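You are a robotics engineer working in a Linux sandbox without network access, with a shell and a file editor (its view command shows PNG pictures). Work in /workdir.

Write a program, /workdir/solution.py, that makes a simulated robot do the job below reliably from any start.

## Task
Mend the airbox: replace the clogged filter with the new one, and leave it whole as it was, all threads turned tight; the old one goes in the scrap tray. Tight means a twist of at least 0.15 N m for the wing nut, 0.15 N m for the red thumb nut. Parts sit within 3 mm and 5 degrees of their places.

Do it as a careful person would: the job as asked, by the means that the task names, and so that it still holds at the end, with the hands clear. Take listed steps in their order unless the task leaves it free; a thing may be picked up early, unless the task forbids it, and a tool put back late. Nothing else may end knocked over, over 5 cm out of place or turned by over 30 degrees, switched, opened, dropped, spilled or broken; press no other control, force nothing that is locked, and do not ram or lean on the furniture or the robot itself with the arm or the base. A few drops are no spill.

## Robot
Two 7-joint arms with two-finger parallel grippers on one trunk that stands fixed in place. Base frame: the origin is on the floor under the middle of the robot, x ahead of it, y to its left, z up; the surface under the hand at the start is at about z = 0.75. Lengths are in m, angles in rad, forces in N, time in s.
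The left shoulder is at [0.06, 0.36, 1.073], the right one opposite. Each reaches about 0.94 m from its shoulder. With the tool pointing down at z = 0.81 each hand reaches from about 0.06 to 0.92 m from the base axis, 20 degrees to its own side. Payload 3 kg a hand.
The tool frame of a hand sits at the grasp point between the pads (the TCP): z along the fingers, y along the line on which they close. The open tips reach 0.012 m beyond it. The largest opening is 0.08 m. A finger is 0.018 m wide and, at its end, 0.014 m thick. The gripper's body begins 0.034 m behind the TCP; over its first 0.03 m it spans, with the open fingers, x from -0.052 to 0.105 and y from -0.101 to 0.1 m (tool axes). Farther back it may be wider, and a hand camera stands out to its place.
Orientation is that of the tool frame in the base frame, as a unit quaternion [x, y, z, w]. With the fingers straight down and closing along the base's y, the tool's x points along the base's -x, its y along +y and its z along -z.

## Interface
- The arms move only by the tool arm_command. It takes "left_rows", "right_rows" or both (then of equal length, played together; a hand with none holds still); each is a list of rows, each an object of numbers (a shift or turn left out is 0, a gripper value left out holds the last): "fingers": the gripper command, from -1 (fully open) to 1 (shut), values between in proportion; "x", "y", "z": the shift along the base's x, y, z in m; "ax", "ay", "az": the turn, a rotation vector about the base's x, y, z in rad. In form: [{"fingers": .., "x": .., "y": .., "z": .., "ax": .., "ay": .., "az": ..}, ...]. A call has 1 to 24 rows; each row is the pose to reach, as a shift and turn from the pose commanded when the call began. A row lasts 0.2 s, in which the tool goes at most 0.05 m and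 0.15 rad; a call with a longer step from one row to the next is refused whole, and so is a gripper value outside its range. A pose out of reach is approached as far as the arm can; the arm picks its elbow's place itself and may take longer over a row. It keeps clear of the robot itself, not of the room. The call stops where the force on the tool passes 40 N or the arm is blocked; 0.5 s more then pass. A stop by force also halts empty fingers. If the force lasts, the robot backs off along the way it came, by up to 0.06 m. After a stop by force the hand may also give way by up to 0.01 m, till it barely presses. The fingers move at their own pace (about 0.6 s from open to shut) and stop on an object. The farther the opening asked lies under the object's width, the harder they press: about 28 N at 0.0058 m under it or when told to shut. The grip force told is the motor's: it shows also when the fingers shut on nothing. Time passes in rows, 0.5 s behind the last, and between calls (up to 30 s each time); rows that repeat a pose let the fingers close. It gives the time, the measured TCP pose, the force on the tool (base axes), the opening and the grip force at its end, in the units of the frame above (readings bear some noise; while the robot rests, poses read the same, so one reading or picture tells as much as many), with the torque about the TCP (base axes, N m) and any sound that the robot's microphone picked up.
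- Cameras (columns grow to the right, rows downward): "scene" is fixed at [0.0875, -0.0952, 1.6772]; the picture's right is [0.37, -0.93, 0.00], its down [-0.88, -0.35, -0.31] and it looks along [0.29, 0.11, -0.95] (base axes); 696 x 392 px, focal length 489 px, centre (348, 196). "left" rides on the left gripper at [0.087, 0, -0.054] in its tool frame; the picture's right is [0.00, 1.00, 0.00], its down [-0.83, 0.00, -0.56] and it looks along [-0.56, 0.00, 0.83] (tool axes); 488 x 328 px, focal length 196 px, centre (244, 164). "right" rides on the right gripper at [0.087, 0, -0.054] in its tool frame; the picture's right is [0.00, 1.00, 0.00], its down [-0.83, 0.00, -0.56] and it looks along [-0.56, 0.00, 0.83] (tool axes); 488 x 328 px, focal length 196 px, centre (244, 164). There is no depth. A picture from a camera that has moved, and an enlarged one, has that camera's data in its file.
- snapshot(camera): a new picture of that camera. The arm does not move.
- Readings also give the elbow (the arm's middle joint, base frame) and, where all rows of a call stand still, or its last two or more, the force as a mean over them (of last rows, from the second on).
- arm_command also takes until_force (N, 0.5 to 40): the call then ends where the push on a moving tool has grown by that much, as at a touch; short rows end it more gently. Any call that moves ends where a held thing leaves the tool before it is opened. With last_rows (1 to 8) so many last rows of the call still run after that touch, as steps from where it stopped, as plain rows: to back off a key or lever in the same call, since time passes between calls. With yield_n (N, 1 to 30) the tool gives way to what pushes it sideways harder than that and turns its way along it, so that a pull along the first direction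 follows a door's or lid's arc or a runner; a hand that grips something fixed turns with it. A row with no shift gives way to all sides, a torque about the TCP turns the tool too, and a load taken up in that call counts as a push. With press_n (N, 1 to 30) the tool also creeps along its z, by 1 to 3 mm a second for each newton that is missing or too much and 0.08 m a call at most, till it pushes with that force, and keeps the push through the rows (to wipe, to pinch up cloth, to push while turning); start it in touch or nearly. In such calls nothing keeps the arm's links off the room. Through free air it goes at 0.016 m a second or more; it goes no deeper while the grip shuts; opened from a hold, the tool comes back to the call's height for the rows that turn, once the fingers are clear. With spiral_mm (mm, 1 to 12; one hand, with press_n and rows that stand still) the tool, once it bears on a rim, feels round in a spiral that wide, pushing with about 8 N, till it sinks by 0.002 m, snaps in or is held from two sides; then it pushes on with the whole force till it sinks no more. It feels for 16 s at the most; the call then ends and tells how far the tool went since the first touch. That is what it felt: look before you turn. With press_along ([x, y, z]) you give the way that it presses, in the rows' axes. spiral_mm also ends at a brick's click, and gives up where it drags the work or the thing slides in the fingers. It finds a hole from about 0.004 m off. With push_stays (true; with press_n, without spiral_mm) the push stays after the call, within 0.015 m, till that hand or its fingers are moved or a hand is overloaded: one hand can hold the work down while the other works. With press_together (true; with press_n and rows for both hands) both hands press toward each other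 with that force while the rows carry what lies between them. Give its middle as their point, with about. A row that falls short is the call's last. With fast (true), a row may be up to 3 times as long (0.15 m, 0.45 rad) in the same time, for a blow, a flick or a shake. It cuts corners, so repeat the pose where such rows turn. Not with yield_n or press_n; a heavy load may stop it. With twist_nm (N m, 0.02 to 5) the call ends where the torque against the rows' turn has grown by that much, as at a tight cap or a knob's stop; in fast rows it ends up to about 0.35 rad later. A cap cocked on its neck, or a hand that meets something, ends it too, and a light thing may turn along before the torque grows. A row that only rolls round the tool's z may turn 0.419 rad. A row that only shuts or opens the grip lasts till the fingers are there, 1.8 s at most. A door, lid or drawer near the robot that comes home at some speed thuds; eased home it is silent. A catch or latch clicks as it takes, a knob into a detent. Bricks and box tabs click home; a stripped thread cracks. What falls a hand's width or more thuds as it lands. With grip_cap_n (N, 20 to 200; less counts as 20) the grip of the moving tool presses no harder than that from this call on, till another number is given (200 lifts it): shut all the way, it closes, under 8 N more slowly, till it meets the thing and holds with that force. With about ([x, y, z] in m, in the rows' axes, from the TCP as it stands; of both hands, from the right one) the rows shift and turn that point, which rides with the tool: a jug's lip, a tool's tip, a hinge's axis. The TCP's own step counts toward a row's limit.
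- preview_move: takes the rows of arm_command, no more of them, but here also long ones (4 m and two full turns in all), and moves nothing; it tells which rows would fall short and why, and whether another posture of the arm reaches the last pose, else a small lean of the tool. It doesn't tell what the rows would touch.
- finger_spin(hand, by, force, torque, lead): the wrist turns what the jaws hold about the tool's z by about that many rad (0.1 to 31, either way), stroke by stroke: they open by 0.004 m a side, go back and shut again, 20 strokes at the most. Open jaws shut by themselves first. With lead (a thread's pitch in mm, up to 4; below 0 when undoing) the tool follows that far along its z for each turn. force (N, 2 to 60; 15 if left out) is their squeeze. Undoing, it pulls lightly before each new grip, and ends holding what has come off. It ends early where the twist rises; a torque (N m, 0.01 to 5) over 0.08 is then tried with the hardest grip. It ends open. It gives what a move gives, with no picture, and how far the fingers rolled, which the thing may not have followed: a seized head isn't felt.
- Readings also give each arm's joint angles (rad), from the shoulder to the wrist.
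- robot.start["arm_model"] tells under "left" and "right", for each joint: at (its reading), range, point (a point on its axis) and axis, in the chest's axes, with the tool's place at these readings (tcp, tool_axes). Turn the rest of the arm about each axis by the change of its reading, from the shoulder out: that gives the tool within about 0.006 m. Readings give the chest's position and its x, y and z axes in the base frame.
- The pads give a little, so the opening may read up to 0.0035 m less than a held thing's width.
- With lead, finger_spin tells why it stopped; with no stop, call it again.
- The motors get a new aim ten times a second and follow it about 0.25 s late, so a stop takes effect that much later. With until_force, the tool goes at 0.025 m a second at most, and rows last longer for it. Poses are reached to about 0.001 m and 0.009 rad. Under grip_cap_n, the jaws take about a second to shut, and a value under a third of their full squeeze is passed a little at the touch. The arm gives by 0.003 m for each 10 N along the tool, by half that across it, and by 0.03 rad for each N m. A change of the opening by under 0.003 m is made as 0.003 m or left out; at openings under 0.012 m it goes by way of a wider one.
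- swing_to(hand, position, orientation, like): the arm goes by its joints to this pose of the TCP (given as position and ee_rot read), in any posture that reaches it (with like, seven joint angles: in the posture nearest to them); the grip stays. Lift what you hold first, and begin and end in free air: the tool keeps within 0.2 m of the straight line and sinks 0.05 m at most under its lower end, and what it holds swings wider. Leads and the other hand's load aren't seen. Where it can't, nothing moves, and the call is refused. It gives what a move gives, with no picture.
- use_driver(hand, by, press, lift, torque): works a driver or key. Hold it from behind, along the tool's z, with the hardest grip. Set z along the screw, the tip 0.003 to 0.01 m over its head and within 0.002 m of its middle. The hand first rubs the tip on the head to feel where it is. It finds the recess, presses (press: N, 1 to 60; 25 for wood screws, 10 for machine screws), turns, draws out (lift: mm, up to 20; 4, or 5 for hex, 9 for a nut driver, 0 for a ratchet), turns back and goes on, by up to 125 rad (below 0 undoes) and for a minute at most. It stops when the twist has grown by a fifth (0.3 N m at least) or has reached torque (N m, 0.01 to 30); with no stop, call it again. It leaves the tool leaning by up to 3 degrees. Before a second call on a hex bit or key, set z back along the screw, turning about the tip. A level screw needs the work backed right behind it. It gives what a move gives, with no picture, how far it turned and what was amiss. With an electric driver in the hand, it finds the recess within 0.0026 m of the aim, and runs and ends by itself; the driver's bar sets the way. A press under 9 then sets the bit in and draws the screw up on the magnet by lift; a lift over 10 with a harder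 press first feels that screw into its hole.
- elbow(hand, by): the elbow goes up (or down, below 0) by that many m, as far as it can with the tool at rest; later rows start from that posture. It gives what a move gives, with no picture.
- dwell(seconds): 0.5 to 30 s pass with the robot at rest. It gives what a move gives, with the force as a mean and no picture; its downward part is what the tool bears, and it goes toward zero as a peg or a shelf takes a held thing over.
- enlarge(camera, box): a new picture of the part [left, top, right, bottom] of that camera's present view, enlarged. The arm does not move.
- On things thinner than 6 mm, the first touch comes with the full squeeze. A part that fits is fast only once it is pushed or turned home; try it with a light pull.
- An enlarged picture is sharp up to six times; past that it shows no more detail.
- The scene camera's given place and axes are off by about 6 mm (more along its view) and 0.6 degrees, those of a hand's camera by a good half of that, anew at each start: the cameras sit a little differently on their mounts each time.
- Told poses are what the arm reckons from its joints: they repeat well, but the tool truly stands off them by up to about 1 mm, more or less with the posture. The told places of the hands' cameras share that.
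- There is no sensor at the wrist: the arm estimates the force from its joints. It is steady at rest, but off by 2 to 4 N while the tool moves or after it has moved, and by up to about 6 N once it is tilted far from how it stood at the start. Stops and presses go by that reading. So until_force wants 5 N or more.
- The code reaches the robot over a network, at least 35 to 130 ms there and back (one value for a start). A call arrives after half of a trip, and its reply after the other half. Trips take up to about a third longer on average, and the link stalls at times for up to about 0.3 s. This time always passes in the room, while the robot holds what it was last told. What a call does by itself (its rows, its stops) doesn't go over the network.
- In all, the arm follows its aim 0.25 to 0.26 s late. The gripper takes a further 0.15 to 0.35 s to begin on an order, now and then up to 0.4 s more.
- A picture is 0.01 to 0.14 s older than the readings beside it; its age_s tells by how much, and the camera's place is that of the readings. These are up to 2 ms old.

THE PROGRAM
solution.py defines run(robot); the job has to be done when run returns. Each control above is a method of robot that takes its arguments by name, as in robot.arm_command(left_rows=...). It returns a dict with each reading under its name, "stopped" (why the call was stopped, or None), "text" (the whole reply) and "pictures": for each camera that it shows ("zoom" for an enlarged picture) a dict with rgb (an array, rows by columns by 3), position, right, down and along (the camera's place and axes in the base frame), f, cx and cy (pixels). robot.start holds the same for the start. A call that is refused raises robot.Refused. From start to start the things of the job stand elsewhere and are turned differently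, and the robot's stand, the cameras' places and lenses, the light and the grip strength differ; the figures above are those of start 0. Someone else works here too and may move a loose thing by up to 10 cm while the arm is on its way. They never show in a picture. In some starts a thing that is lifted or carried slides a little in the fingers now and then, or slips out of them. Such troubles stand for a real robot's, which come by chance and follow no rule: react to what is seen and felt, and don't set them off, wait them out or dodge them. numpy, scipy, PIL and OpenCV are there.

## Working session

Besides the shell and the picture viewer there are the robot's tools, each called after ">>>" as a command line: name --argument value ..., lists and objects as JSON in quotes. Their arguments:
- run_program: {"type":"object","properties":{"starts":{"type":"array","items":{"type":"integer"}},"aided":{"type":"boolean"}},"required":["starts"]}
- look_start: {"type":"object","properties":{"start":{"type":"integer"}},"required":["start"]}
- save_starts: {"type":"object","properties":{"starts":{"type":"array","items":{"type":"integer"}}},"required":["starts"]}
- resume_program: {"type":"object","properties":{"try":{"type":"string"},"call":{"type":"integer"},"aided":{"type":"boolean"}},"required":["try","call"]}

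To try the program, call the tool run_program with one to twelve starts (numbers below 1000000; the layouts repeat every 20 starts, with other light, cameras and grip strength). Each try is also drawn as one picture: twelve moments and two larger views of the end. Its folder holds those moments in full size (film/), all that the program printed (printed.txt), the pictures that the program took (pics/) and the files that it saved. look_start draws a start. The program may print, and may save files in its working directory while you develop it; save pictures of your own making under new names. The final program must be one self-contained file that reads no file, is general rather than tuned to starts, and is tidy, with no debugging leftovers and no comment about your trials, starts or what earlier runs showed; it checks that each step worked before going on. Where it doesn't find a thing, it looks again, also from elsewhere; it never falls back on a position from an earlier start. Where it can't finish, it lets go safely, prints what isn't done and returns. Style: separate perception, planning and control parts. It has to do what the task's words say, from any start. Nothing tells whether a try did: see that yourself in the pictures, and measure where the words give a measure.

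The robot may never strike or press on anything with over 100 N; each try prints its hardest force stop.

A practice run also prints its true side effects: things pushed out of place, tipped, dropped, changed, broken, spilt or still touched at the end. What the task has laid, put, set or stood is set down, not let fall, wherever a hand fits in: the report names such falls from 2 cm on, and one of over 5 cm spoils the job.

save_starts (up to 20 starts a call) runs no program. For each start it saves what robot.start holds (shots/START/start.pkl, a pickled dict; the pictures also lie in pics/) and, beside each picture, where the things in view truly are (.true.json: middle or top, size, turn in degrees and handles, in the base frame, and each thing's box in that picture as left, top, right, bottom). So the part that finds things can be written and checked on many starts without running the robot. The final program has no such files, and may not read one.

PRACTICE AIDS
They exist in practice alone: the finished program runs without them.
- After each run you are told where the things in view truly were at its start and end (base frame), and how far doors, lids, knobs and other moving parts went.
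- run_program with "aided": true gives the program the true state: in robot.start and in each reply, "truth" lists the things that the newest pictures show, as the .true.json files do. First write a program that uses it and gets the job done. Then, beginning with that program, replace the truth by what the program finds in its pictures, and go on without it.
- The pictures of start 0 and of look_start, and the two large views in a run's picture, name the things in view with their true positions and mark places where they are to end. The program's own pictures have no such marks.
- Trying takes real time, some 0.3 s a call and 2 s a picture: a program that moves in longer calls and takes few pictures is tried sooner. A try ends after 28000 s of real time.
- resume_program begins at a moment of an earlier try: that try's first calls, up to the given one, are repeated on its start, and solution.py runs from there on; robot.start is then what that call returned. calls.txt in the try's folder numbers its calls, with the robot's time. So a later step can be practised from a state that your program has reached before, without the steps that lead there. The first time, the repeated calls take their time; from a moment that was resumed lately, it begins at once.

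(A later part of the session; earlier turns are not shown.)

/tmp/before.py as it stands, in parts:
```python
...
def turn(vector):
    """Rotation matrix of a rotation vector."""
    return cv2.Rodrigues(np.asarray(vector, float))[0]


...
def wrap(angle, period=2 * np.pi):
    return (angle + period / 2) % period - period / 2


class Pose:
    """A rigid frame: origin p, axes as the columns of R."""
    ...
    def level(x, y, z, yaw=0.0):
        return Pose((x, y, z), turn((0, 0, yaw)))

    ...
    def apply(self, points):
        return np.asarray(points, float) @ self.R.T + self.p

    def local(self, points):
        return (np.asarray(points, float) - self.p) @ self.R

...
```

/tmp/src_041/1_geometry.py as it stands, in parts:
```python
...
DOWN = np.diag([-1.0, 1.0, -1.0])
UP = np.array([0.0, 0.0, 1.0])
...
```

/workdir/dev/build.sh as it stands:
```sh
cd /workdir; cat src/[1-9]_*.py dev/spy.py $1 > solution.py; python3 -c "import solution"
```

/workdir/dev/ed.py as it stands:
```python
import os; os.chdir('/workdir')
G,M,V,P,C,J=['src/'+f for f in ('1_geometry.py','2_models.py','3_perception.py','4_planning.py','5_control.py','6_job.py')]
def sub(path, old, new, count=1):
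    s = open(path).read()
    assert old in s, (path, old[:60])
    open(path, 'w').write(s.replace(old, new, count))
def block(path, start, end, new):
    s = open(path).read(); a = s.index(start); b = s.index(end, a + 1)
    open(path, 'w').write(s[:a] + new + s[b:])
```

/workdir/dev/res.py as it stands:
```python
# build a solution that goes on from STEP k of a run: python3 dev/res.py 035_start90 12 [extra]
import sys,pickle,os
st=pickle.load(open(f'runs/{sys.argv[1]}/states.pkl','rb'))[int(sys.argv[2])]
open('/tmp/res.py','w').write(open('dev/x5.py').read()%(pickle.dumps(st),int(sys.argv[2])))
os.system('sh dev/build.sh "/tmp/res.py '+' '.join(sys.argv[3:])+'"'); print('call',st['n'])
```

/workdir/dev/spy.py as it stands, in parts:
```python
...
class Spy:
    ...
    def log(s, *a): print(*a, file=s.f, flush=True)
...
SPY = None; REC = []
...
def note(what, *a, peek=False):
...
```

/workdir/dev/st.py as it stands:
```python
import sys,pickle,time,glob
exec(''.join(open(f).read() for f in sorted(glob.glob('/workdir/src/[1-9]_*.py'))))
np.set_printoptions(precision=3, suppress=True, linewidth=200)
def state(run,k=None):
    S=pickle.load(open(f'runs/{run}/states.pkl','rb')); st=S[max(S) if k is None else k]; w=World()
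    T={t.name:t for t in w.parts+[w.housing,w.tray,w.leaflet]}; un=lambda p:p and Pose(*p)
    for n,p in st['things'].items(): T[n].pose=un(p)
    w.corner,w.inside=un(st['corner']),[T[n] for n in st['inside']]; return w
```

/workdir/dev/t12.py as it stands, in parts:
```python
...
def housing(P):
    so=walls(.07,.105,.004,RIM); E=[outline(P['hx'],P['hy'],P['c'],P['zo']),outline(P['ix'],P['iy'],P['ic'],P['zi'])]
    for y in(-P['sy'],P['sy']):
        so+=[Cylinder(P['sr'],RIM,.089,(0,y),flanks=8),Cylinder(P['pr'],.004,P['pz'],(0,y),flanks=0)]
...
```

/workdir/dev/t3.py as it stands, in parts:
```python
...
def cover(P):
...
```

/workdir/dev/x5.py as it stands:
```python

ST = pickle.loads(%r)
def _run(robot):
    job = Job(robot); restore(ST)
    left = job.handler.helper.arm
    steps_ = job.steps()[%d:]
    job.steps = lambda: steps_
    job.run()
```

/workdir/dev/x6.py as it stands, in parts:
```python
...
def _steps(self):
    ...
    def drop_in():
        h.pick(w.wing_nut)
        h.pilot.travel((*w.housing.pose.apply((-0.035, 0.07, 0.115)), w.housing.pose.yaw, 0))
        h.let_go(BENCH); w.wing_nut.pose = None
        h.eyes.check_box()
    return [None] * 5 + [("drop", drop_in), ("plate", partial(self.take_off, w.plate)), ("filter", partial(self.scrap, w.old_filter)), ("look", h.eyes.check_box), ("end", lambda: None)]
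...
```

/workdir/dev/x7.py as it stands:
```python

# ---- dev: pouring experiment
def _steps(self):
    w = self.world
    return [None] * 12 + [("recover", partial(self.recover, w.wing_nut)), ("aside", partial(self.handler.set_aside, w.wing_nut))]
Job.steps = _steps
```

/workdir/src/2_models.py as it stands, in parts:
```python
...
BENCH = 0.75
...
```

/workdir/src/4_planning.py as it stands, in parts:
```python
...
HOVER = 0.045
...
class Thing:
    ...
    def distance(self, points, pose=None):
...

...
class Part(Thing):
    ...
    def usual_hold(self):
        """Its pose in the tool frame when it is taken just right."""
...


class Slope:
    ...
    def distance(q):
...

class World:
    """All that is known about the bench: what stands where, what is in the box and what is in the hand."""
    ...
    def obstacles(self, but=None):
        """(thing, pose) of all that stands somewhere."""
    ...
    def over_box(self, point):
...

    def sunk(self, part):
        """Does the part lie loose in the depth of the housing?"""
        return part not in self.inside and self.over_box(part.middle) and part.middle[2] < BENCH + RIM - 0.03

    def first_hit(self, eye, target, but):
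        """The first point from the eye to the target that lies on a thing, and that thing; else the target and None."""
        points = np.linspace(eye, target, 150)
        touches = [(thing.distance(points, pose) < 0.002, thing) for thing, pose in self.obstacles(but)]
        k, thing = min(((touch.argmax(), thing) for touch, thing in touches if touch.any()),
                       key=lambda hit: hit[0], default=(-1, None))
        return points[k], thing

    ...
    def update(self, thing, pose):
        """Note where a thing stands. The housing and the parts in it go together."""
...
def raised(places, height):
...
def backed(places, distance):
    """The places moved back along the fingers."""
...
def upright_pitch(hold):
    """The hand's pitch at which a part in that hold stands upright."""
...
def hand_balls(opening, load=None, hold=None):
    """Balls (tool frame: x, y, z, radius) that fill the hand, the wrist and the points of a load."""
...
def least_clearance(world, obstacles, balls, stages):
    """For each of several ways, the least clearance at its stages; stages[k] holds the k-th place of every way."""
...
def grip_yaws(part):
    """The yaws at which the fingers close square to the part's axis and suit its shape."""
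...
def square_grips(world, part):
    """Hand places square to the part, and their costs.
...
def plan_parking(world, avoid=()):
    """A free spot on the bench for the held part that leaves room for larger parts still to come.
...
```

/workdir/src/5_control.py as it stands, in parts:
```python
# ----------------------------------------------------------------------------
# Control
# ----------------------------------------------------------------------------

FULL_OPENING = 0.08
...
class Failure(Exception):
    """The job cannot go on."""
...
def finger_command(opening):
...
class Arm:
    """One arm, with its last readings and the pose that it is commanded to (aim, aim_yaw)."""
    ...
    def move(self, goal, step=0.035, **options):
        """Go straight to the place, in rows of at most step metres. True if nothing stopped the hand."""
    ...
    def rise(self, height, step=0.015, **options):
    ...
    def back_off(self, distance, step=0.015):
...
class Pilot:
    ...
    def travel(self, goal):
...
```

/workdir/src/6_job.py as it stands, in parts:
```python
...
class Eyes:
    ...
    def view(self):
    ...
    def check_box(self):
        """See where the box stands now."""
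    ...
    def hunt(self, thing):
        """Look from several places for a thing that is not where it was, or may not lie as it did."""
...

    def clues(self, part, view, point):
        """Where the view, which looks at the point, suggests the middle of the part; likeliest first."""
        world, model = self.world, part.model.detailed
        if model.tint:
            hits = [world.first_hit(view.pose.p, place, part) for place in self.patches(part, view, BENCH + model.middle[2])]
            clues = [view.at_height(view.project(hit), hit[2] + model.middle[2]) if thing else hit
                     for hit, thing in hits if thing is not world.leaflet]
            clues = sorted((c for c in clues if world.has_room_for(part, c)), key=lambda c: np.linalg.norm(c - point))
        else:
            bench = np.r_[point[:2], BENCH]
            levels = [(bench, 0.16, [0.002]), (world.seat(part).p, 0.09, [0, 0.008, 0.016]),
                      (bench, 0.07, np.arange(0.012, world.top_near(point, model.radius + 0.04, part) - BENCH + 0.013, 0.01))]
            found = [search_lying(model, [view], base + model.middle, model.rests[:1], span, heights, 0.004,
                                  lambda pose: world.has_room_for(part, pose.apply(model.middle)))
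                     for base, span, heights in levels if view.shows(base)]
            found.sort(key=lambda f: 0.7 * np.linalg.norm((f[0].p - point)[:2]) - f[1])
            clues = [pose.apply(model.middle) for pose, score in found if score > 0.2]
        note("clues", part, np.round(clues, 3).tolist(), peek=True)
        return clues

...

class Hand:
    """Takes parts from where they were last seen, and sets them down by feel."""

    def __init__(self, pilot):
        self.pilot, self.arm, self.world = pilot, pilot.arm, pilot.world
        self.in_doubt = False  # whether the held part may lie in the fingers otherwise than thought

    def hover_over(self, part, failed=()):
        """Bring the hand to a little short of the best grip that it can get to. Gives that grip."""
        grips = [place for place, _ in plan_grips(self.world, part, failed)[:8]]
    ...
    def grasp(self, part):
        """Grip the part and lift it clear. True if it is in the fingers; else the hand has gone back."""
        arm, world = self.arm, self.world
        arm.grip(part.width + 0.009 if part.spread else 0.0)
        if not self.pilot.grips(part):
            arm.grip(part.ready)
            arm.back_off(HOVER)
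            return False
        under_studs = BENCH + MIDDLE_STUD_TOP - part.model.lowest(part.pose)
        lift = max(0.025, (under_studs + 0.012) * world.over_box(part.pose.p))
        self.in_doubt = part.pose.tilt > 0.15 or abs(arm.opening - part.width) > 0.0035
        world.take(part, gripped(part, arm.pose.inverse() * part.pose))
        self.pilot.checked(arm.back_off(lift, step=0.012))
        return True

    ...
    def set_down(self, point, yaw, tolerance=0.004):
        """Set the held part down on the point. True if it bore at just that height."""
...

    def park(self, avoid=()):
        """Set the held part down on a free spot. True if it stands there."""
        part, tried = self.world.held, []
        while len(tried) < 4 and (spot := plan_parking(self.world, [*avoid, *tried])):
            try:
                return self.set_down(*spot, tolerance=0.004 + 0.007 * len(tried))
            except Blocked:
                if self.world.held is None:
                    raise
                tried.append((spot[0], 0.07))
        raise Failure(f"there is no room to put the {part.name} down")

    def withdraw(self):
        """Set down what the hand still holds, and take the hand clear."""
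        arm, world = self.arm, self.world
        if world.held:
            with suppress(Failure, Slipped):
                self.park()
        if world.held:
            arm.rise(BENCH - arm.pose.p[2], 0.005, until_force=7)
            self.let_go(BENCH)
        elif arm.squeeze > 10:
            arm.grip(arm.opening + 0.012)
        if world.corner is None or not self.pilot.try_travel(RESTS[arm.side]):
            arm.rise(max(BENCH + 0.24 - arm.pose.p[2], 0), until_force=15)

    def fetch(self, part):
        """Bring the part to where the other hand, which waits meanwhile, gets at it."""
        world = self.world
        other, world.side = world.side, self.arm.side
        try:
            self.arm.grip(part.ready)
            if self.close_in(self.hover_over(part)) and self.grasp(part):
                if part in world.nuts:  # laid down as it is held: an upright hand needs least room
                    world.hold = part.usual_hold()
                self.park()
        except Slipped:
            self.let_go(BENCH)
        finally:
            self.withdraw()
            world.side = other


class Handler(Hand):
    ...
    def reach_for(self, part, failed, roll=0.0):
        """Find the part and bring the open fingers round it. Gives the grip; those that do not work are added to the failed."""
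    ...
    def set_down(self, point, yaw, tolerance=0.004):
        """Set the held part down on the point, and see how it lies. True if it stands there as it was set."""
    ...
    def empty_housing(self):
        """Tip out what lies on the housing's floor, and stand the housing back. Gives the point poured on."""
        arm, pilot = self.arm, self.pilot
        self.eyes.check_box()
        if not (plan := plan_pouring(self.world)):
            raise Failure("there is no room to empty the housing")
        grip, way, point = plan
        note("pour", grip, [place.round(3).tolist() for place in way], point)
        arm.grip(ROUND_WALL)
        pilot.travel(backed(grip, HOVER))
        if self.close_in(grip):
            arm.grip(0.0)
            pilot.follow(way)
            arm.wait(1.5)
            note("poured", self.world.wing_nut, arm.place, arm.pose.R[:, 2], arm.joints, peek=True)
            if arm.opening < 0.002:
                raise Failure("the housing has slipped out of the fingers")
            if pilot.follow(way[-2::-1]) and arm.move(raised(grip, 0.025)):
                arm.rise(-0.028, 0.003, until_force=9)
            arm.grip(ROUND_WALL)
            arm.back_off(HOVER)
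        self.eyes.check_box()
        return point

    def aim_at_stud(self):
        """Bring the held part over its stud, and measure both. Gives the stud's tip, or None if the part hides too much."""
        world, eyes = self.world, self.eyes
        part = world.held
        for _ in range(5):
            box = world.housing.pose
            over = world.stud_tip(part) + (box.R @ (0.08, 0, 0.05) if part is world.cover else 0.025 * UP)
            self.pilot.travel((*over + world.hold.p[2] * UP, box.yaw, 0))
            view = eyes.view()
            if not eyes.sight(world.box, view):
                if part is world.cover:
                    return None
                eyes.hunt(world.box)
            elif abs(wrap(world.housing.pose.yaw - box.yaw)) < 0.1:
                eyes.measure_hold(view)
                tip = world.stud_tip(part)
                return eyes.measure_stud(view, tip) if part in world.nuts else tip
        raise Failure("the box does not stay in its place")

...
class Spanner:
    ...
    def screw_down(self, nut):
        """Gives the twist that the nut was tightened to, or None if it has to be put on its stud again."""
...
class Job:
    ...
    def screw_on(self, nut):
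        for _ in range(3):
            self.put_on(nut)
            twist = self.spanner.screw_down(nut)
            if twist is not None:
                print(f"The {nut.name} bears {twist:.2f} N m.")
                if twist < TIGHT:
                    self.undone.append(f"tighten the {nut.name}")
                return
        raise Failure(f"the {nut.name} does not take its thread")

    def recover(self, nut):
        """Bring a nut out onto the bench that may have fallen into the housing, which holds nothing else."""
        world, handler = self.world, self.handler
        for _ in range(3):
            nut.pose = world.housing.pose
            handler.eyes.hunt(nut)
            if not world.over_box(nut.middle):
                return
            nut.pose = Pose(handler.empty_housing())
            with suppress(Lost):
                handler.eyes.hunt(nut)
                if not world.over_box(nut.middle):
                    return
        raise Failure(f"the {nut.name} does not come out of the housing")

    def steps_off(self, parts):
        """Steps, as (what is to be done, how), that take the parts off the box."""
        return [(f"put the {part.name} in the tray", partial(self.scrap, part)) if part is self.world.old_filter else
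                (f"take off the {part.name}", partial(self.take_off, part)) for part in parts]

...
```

```bash
cd /workdir; python3 - <<'E'
import sys; sys.path.insert(0,'dev')
from ed import *
block(P,'''    def sunk(self, part):''','''    def first_hit(self''','')
sub(J,'''    def clues(self, part, view, point):''','''    def sees_in_housing(self, part):
        """Does the floor of the open housing show the part's colour, seen from over either end?"""
        world = self.world
        for y in (-0.05, 0.05):
            box = world.housing.pose
            self.pilot.travel((*box.apply((0.04, y, 0.17)), box.yaw, 0))
            patches = self.patches(part, self.view(), BENCH + 0.012)
            note("inside", part, [box.local(p).round(3).tolist() for p in patches], peek=True)
            if any(map(world.over_box, patches)):
                return True
        return False

    def clues(self, part, view, point):''')
block(J,'''    def recover(self, nut):''','''    def steps_off(''','''    def recover(self, nut):
        """Find a nut that may have fallen into the housing, which holds nothing else by now; if so, pour it out."""
        handler = self.handler
        for _ in range(3):
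            handler.eyes.check_box()
            if not handler.eyes.sees_in_housing(nut):
                return handler.eyes.hunt(nut)
            nut.pose = None
            nut.pose = Pose(handler.empty_housing())
        raise Failure(f"the {nut.name} does not come out of the housing")

''')
sub(J,'''        self.eyes.check_box()
        if not (plan := plan_pouring''','''        if not (plan := plan_pouring''')
sub(J,'''            arm.back_off(HOVER)
        self.eyes.check_box()
        return point''','''            arm.back_off(HOVER)
        return point''')
sub(J,'''            nut.pose = None
''','')
E
python3 dev/res.py 043_start106 12 dev/x7.py
```

```text
call 68
```

>>> resume_program --try "043_start106" --call 323 --aided true

```text
start 106: the program ran to its end; ended at 855 s after 230 calls; force stops 1, the hardest at 40 N; side effects: none; picture: runs/048_start106/film.png
truly, at the start (base frame, m): air filter housing middle [0.358, -0.081, 0.795], turned -100.0 degrees; new filter middle [0.355, -0.277, 0.779], turned -106.0 degrees; housing cover middle [0.344, -0.078, 0.836], turned -100.0 degrees; red thumb nut middle [0.359, 0.0, 0.833], turned -100.0 degrees; red thumb nut middle [0.33, -0.157, 0.833], turned -100.0 degrees; scrap tray top [0.391, 0.166, 0.754], turned -86.0 degrees; airbox leaflet middle [0.608, -0.136, 0.883], turned -93.0 degrees; scrap tray middle [0.391, 0.166, 0.765], turned -86.0 degrees
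truly, at the end (base frame, m): air filter housing middle [0.361, -0.077, 0.795], turned -99.0 degrees; new filter middle [0.355, -0.277, 0.779], turned -106.0 degrees; filter end plate middle [0.536, 0.204, 0.757], turned -90.0 degrees; housing cover middle [0.4, -0.44, 0.766], turned -135.0 degrees; wing nut middle [0.477, 0.241, 0.756], turned -21.0 degrees; red thumb nut middle [0.28, 0.16, 0.759], turned 137.0 degrees; red thumb nut middle [0.505, 0.116, 0.759], turned 111.0 degrees; clogged filter middle [0.393, 0.167, 0.783], turned -90.0 degrees; scrap tray top [0.391, 0.166, 0.754], turned -86.0 degrees; scrap tray middle [0.391, 0.166, 0.765], turned -86.0 degrees
Looking for the wing nut.
Stopped: there is no room to put the wing nut down.
Not done: aside.
cpu 43
```

```bash
cd /workdir; grep -v '^  c' runs/048_start106/log.txt | cut -c1-230 | head -70; grep -n STOP runs/048_start106/log.txt | cut -c1-220
```

```text
STEP c0 11
sight c4 housing at[0.347, -0.0739, 0.75] yaw-9.5 err[-0.16  0.76  0.  ] tyaw-10.0 tilt0 0.6990
inside c7 wing nut [[-0.036, 0.069, 0.012], [0.639, -0.723, 0.012]] T([0.324, -0.001, 0.762], -99.0, 0) H([0.361, -0.077], -100.0)
pour c7 [ 0.28 -0.06  0.81  1.41  0.5 ] [[0.28, -0.063, 0.939, 1.405, 0.5], [0.306, 0.023, 0.939, 2.244, 0.5], [0.306, 0.023, 0.939, 2.244, -1.95]] [0.31 0.13 0.75]
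STALE c33 housing [ 0.35 -0.07] -> [0.362, 0.084, 0.954] 129.0 140
   MOVED 33 air filter housing [0.361, -0.077, 0.795] -100.0 [0.362, 0.084, 0.954] 129.0
poured c33 wing nut [ 0.31  0.02  0.94  2.24 -1.95] [-0.59  0.72  0.37] [ 0.51  0.58 -0.02  2.31  1.49  2.   -2.88] TNone H([0.362, 0.084], 129.0)
   MOVED 55 air filter housing [0.362, 0.084, 0.954] 129.0 [0.361, -0.077, 0.795] -99.0
sight c57 housing at[0.3474, -0.0738, 0.75] yaw-9.2 err[0.23 0.96 0.  ] tyaw-9.0 tilt0 0.6984
inside c60 wing nut [[0.634, -0.725, 0.012]] TNone H([0.361, -0.077], -99.0)
inside c63 wing nut [] TNone H([0.361, -0.077], -99.0)
HUNT c63 wing nut
STALE c66 wing nut [0.31 0.13] -> [0.245, -0.03, 0.755] -145.0 121
clues c67 wing nut [[0.245, -0.024, 0.758]] T([0.245, -0.03, 0.755], -145.0, 121) H([0.361, -0.077], -99.0)
examined c74 wing nut at[0.2413, -0.024, 0.7593] yaw-54.5 err[0.3  0.37 0.21] tyaw-55.0 tilt121 2.1098 [0.2467, -0.0275, 0.7522] 0.7964
STEP c74 12
grip c83 wing nut [0.241, -0.03, 0.766, 3.142, 0.4]
hold c124 wing nut at[0.2826, 0.0995, 0.8117] yaw-61.0 err[ 6.49  0.46 -0.96] tyaw240.0 tilt90 0.3542 p[-7.06  0.55  8.5 ] r[-116.08 -100.01   36.47]
hold c124 wing nut at[0.2838, 0.0988, 0.7975] yaw-48.8 err[  7.73  -0.14 -14.97] tyaw240.0 tilt90 0.3525 p[-17.13   0.62  18.67] r[-115.93  -97.63   37.59]
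down c128 wing nut -0.0039 [0.281, 0.101, 0.773, 2.618, 0.88] 1.8948
examined c153 wing nut at[0.2846, 0.0892, 0.7603] yaw-119.2 err[-0.78  0.36  1.02] tyaw240.0 tilt121 2.1416 [0.2813, 0.0829, 0.7594] 0.7351
grip c172 wing nut [0.281, 0.083, 0.766, 4.538, -0.2]
hold c197 wing nut at[0.4988, 0.2318, 0.8015] yaw148.6 err[-1.02 -5.36 -1.23] tyaw115.0 tilt75 0.3183 p[15.8  -0.12  6.07] r[ -9.71 135.21  -4.34]
hold c197 wing nut at[0.5019, 0.2293, 0.8011] yaw150.3 err[ 2.05 -8.03 -1.58] tyaw115.0 tilt75 0.3441 p[19.34  0.46  4.18] r[ -7.23 135.4   -5.36]
down c202 wing nut 0.0078 [0.49, 0.236, 0.778, 2.62, -0.578] 1.7870
TROUBLE c203 Traceback (most recent call last):
  File "solution.py", line 2343, in run
    to_do[0][1]()
    ~~~~~~~~~~~^^
  File "solution.py", line 2078, in set_aside
    self.carry(part, partial(self.park, avoid), lambda: not avoid and part not in world.inside and stands_free(world, part))
    ~~~~~~~~~~^^^^^^^^^^^^^^^^^^^^^^^^^^^^^^^^^^^^^^^^^^^^^^^^^^^^^^^^^^^^^^^^^^^^^^^^^^^^^^^^^^^^^^^^^^^^^^^^^^^^^^^^^^^^^^
  File "solution.py", line 2066, in carry
    if deliver():
       ~~~~~~~^^
  File "solution.py", line 1863, in park
    raise Failure(f"there is no room to put the {part.name} down")
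<run_path>.Failure: there is no room to put the wing nut down

hold c207 wing nut at[0.4736, 0.2461, 0.8001] yaw149.6 err[-26.24  13.22  -3.14] tyaw88.0 tilt105 0.2408 p[-8.13 -0.04 22.52] r[-10.69 117.02  -4.44]
hold c207 wing nut at[0.4715, 0.2471, 0.8019] yaw147.6 err[-28.26  14.34  -2.1 ] tyaw88.0 tilt105 0.3194 p[-11.06   0.14  22.2 ] r[-12.5  122.77  -3.27]
down c212 wing nut 0.0072 [0.49, 0.236, 0.777, 2.62, -0.578] 1.7870
46:  c45 t625 n10 {'until_force': 9} p[0.2803, -0.0625, 0.8147] y1.41 F[0.2, -0.3, -2.9] Mz0.16 w0.0038 g32.0 q0.3,0.2 STOP row 10 : force on tool changed by as much as was asked; comm 
85:  c87 t682 n1  p[0.2421, -0.0291, 0.7679] y3.14 F[0.2, 2.3, -0.3] Mz-0.01 w0.0077 g31.7 q0.3,0.3 STOP row 1 : force on tool passed its limit at 40 N (readings are 
197:  c200 t819 n7 {'until_force': 7} p[0.4897, 0.2368, 0.7779] y2.62 F[0.7, -1.9, 0.2] Mz0.17 w0.0154 g32.2 q1.1,0.3 STOP row 7 : force on tool changed by as much as was asked; comma 
199:  c202 t821 n3 {'until_force': 7} p[0.4903, 0.2361, 0.7775] y2.62 F[-0.5, -2.9, 2.2] Mz0.03 w0.0131 g31.6 q1.1,0.3 STOP row 3 : force on tool changed by as much as was asked; comma 
222:  c210 t831 n7 {'until_force': 7} p[0.4904, 0.2361, 0.7772] y2.62 F[0.2, -2.9, 1.8] Mz0.12 w0.0131 g32.0 q1.1,0.3 STOP row 7 : force on tool changed by as much as was asked; comma 
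224:  c212 t833 n3 {'until_force': 7} p[0.4904, 0.2361, 0.7769] y2.62 F[1.1, -2.3, 0.9] Mz0.11 w0.0131 g31.9 q1.1,0.3 STOP row 3 : force on tool changed by as much as was asked; comma 
227:  c214 t838 n15 {'until_force': 7} p[0.4905, 0.2366, 0.7769] y2.62 F[1.1, -2.5, 0.1] Mz0.07 w0.0131 g32.2 q1.1,0.3 STOP row 11 : force on tool changed by as much as was asked; comm 
```

View /workdir/runs/048_start106/film.png

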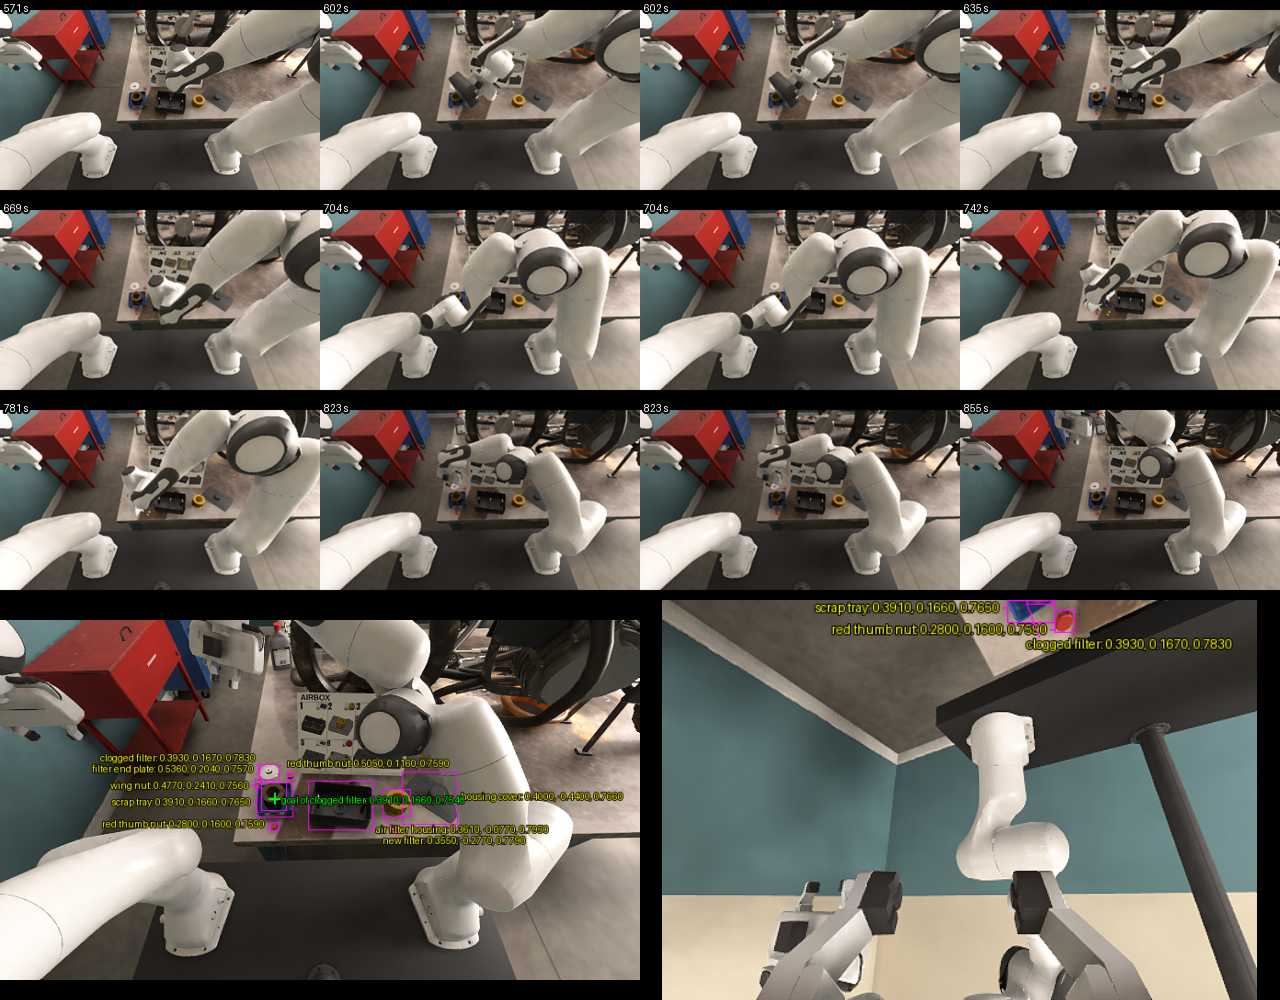

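```bash
cd /workdir; cat > /tmp/t2.py <<'E'
import sys; sys.path.insert(0,'/workdir/dev')
from st import *
w=state('048_start106',12); n=w.wing_nut
print('corner',w.corner.p,[(t.name,t.pose.p[:2]) for t in w.parts+[w.tray,w.housing,w.leaflet]])
print('nut',n.pose.p,n.pose.R[:,2],n.pose.R[:,1], np.array(grip_yaws(n)))
obst=w.obstacles(but=n)
op=square_grips(w,n); pl=np.array([o[0] for o in op]); g=least_clearance(w,obst,hand_balls(n.ready),[raised(pl,.004),backed(pl,.025),backed(pl,HOVER)])
for y in sorted(set(pl[:,3])): k=pl[:,3]==y; o=np.argsort(pl[k,4]); print('%.2f'%y,pl[k,4][o],(g[k][o]*1000).round())
for pitch in (-0.58,0,0.88):
    hold=Pose((0,0,0.006),turn((0,-pitch,0))@DOWN); n.pose=None; w.held,w.hold=n,hold
    print(pitch, upright_pitch(hold)); tried=[]
    for k in range(5):
        s=plan_parking(w,tried)
        if s is None: break
        print('   ',s, 'room %.3f'%min(t.distance(s[0]+.002*UP,p) for t,p in w.obstacles())); tried.append((s[0],.07))
E
python3 /tmp/t2.py
```

```text
corner [0.231 0.296 0.75 ] [('right thumb nut', array([0.505, 0.117])), ('left thumb nut', array([0.281, 0.16 ])), ('wing nut', array([ 0.241, -0.024])), ('cover', array([ 0.4  , -0.438])), ('end plate', array([0.536, 0.206])), ('clogged filter', array([0.393, 0.168])), ('new filter', array([ 0.355, -0.277])), ('scrap tray', array([0.392, 0.167])), ('housing', array([ 0.347, -0.074])), ('leaflet', array([ 0.606, -0.14 ]))]
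nut [ 0.241 -0.024  0.759] [ 0.499 -0.698 -0.513] [ 0.814  0.581 -0.   ] [-4.092 -0.95   2.191  5.333]
-4.09 [-0.8  -0.58 -0.4  -0.2   0.    0.2   0.4   0.6   0.75  0.88  1.1   1.3 ] [-1000. -1000. -1000. -1000. -1000. -1000. -1000. -1000. -1000. -1000. -1000. -1000.]
-0.95 [-0.8  -0.58 -0.4  -0.2   0.    0.2   0.4   0.6   0.75  0.88  1.1   1.3 ] [-1000. -1000. -1000. -1000. -1000.   -30.   -31.   -32.   -32.   -46.   -73.  -100.]
2.19 [-0.8  -0.58 -0.4  -0.2   0.    0.2   0.4   0.6   0.75  0.88  1.1   1.3 ] [-44. -34. -33. -30. -30. -27. -27. -27. -26. -25. -23. -63.]
5.33 [-0.8  -0.58 -0.4  -0.2   0.    0.2   0.4   0.6   0.75  0.88  1.1   1.3 ] [-1000. -1000. -1000. -1000. -1000. -1000. -1000. -1000. -1000. -1000. -1000. -1000.]
-0.58 -0.5800000000000001
0 -0.0
    (array([0.281, 0.236, 0.75 ]), np.float64(-0.5235987755982988)) room 0.049
    (array([0.581, 0.161, 0.75 ]), np.float64(-1.0471975511965976)) room 0.023
    (array([0.491, 0.056, 0.75 ]), np.float64(0.0)) room 0.028
    (array([0.476, 0.251, 0.75 ]), np.float64(0.0)) room 0.035
0.88 0.88
    (array([0.3  , 0.233, 0.75 ]), np.float64(2.6179938779914944)) room 0.032
    (array([0.27 , 0.083, 0.75 ]), np.float64(2.6179938779914944)) room 0.048
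```

```bash
cd /workdir; python3 - <<'E'
import sys; sys.path.insert(0,'dev')
from ed import *
block(J,'''    def park(self, avoid=()):''','''    def withdraw(self):''','''    def park(self, avoid=()):
        """Set the held part down on a free spot. True if it stands there."""
        world, tried = self.world, []
        part = world.held
        while len(tried) < 4:
            spot = plan_parking(world, [*avoid, *tried])
            if spot is None and part in world.nuts:  # laid down as it is held: an upright hand needs least room
                world.hold = part.usual_hold()
                spot = plan_parking(world, avoid)
            if spot is None:
                break
            try:
                return self.set_down(*spot, tolerance=0.004 + 0.007 * (len(tried) + self.in_doubt))
            except Blocked:
                if world.held is None:
                    raise
                tried.append((spot[0], 0.07))
        raise Failure(f"there is no room to put the {part.name} down")

''')
sub(J,'''                if part in world.nuts:  # laid down as it is held: an upright hand needs least room
                    world.hold = part.usual_hold()
                self.park()''','''                if part in world.nuts:  # this hand does not look, so it leaves standing a nut up to the other
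                    world.hold = part.usual_hold()
                self.park()''')
sub(J,'''    def aim_at_stud(self):''','''    def put_box_back(self, home):
        """Slide the closed box back by its knob if it has turned away from that pose."""
        arm, world = self.arm, self.world
        if abs(wrap(home.yaw - world.housing.pose.yaw)) > ASKEW:
            grip, box = self.reach_for(world.cover, []), world.housing.pose
            arm.grip(0.0)
            arm.move(grip + np.r_[home.p - box.p, wrap(home.yaw - box.yaw), 0], step=0.005, until_force=15)
            arm.grip(world.cover.ready)
            arm.rise(HOVER)
            world.update(world.housing, Pose.level(*arm.pose.p, box.yaw + arm.yaw - grip[3]))
            note("put back", np.degrees([home.yaw, box.yaw]).round())
            self.eyes.check_box()

    def aim_at_stud(self):''')
sub(J,'''            twist = self.spanner.screw_down(nut)
''','''            home = self.world.housing.pose
            twist = self.spanner.screw_down(nut)
            if nut in self.world.thumb_nuts:
                self.handler.put_box_back(home)
''')
sub(J,'''class Hand:
    """Takes parts''','''ASKEW = 0.17  # a box that has turned by more is put back


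class Hand:
    """Takes parts''')
sub(J,'''# ----------------------------------------------------------------------------


ASKEW''','''# ----------------------------------------------------------------------------

ASKEW''')
E
cat > dev/drop.py <<'E'

# ---- dev only: open the fingers now and then while carrying
DROP = dict(p=0.3, most=4, n=0, left=None, rng=None, only=None)
_take = World.take
def _take2(self, part, hold):
    if DROP['rng'] is None: DROP['rng'] = np.random.default_rng(int(abs(self.housing.pose.p[0]) * 1e6))
    rng = DROP['rng']; p = DROP['p'] * (0.3 if JOB.handler.in_doubt else 1) * (not part.spread) * (1.5 if part is self.wing_nut else 1)
    if DROP['only'] and DROP['only'] not in part.name: p = 0
    DROP['left'] = None
    if DROP['n'] < DROP['most'] and rng.random() < p: DROP['left'] = int(rng.integers(2, 16) if rng.random() < 0.7 else rng.integers(16, 30))
    _take(self, part, hold)
World.take = _take2
_command = Arm.command
def _command2(self, rows, goal, goal_yaw, **o):
    w = JOB.world
    if w.held and DROP['left'] is not None and not o and 'fingers' not in rows[0]:
        if DROP['left'] < len(rows):
            k, DROP['left'] = DROP['left'], None; DROP['n'] += 1; f = finger_command(self.opening + 0.005)
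            rows = [dict(r, fingers=f) if i >= k - 2 else r for i, r in enumerate(rows + [rows[-1]] * 2)][:24]
            SPY.log('INJECT', w.held.name, (self.aim.p + [rows[k].get(a, 0) for a in 'xyz']).round(3).tolist(), 'over box' * w.over_box(self.aim.p + [rows[k].get(a, 0) for a in 'xyz']))
            _command(self, rows, goal, goal_yaw); self.grip(0.0); return False
        DROP['left'] -= len(rows)
    return _command(self, rows, goal, goal_yaw, **o)
Arm.command = _command2
ASKEW = 0.08
E
sh dev/build.sh dev/drop.py; cat dev/sum.py
```

```text
import sys,glob,re
for d in sorted(glob.glob(f'runs/{sys.argv[1]}_start*'),key=lambda d:int(d.split('start')[1])):
    L=open(d+'/log.txt').read().splitlines(); o=[]
    for l in L:
        w=l.split()
        if not w: continue
        name=''.join(x[0] for x in w[2:4] if x[0].isalpha() and not x.startswith('at['))
        if w[0]=='straightened': o.append('S')
        elif w[0]=='INJECT': o.append('\n    INJ')
        elif w[0]=='SLIPPED': o.append(f"SLIP:{name}{w[1]}")
        elif w[0]=='HUNT': o.append(f"H:{name}{w[1]}")
        elif w[0]=='MAKE': o.append(l)
        elif w[0]=='clues': o.append(f"cl{l.split(' T')[0].count('], [')+1-l.count(' [] ')}")
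        elif w[0]=='examined':
            m=re.search(r'err\[(.*?)\] tyaw\S+ tilt(\d+) ([\d.]+)',l); e=m and max(abs(float(x)) for x in m[1].split())
            o.append(f"ex{w[1]}({w[-1][:4]}"+(f" e{e:.0f} t{float(m[3])*57.3:.0f}/{m[2]})" if m else ')'))
        elif w[0] in('STALE','MOVED'): o.append(f"{w[0]}:{name}{w[1]}")
        elif 'Error' in l or l.startswith(('solution.','Failure','Blocked','__main__')): o.append('\n    !! '+l.strip()[:150])
        elif w[0]=='STEP': step=w[2]
        elif w[0]=='sight' and float(w[-1])<.48: o.append(f'low:{name}{w[1]}={w[-1][:4]}')
        elif w[0]=='hold':
            s=float(re.search(r' ([-\d.]+) p\[',l).group(1))
            if s<.5: o.append(f'lowhold:{name}{w[1]}={s:.2f}')
        elif w[0]=='fit' and float(re.search(r' (-?0\.\d{4}) ',l).group(1))>.002: o.append(f'miss:{name}{w[1]}')
        elif w[0]=='brisk': o.append('B')
        elif w[0]=='pull' and not float(w[-1])<3.5: o.append(f'pull{w[1]}={w[-1][:4]}')
        elif w[0]=='felt': o.append(f'felt={float(re.search(r" (-?0\.\d{4}) ",l).group(1))*1e3:.1f}')
        elif w[0]=='done': o.append(f'{name}={float(re.search(r" (-?[0-9.]+)( T|$)",l).group(1)):.2f}')
        elif 'passed' in l or 'blocked' in l: o.append('HARD'+w[0])
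    print(d.split('_')[1],' '.join(o),'| step',step)
```

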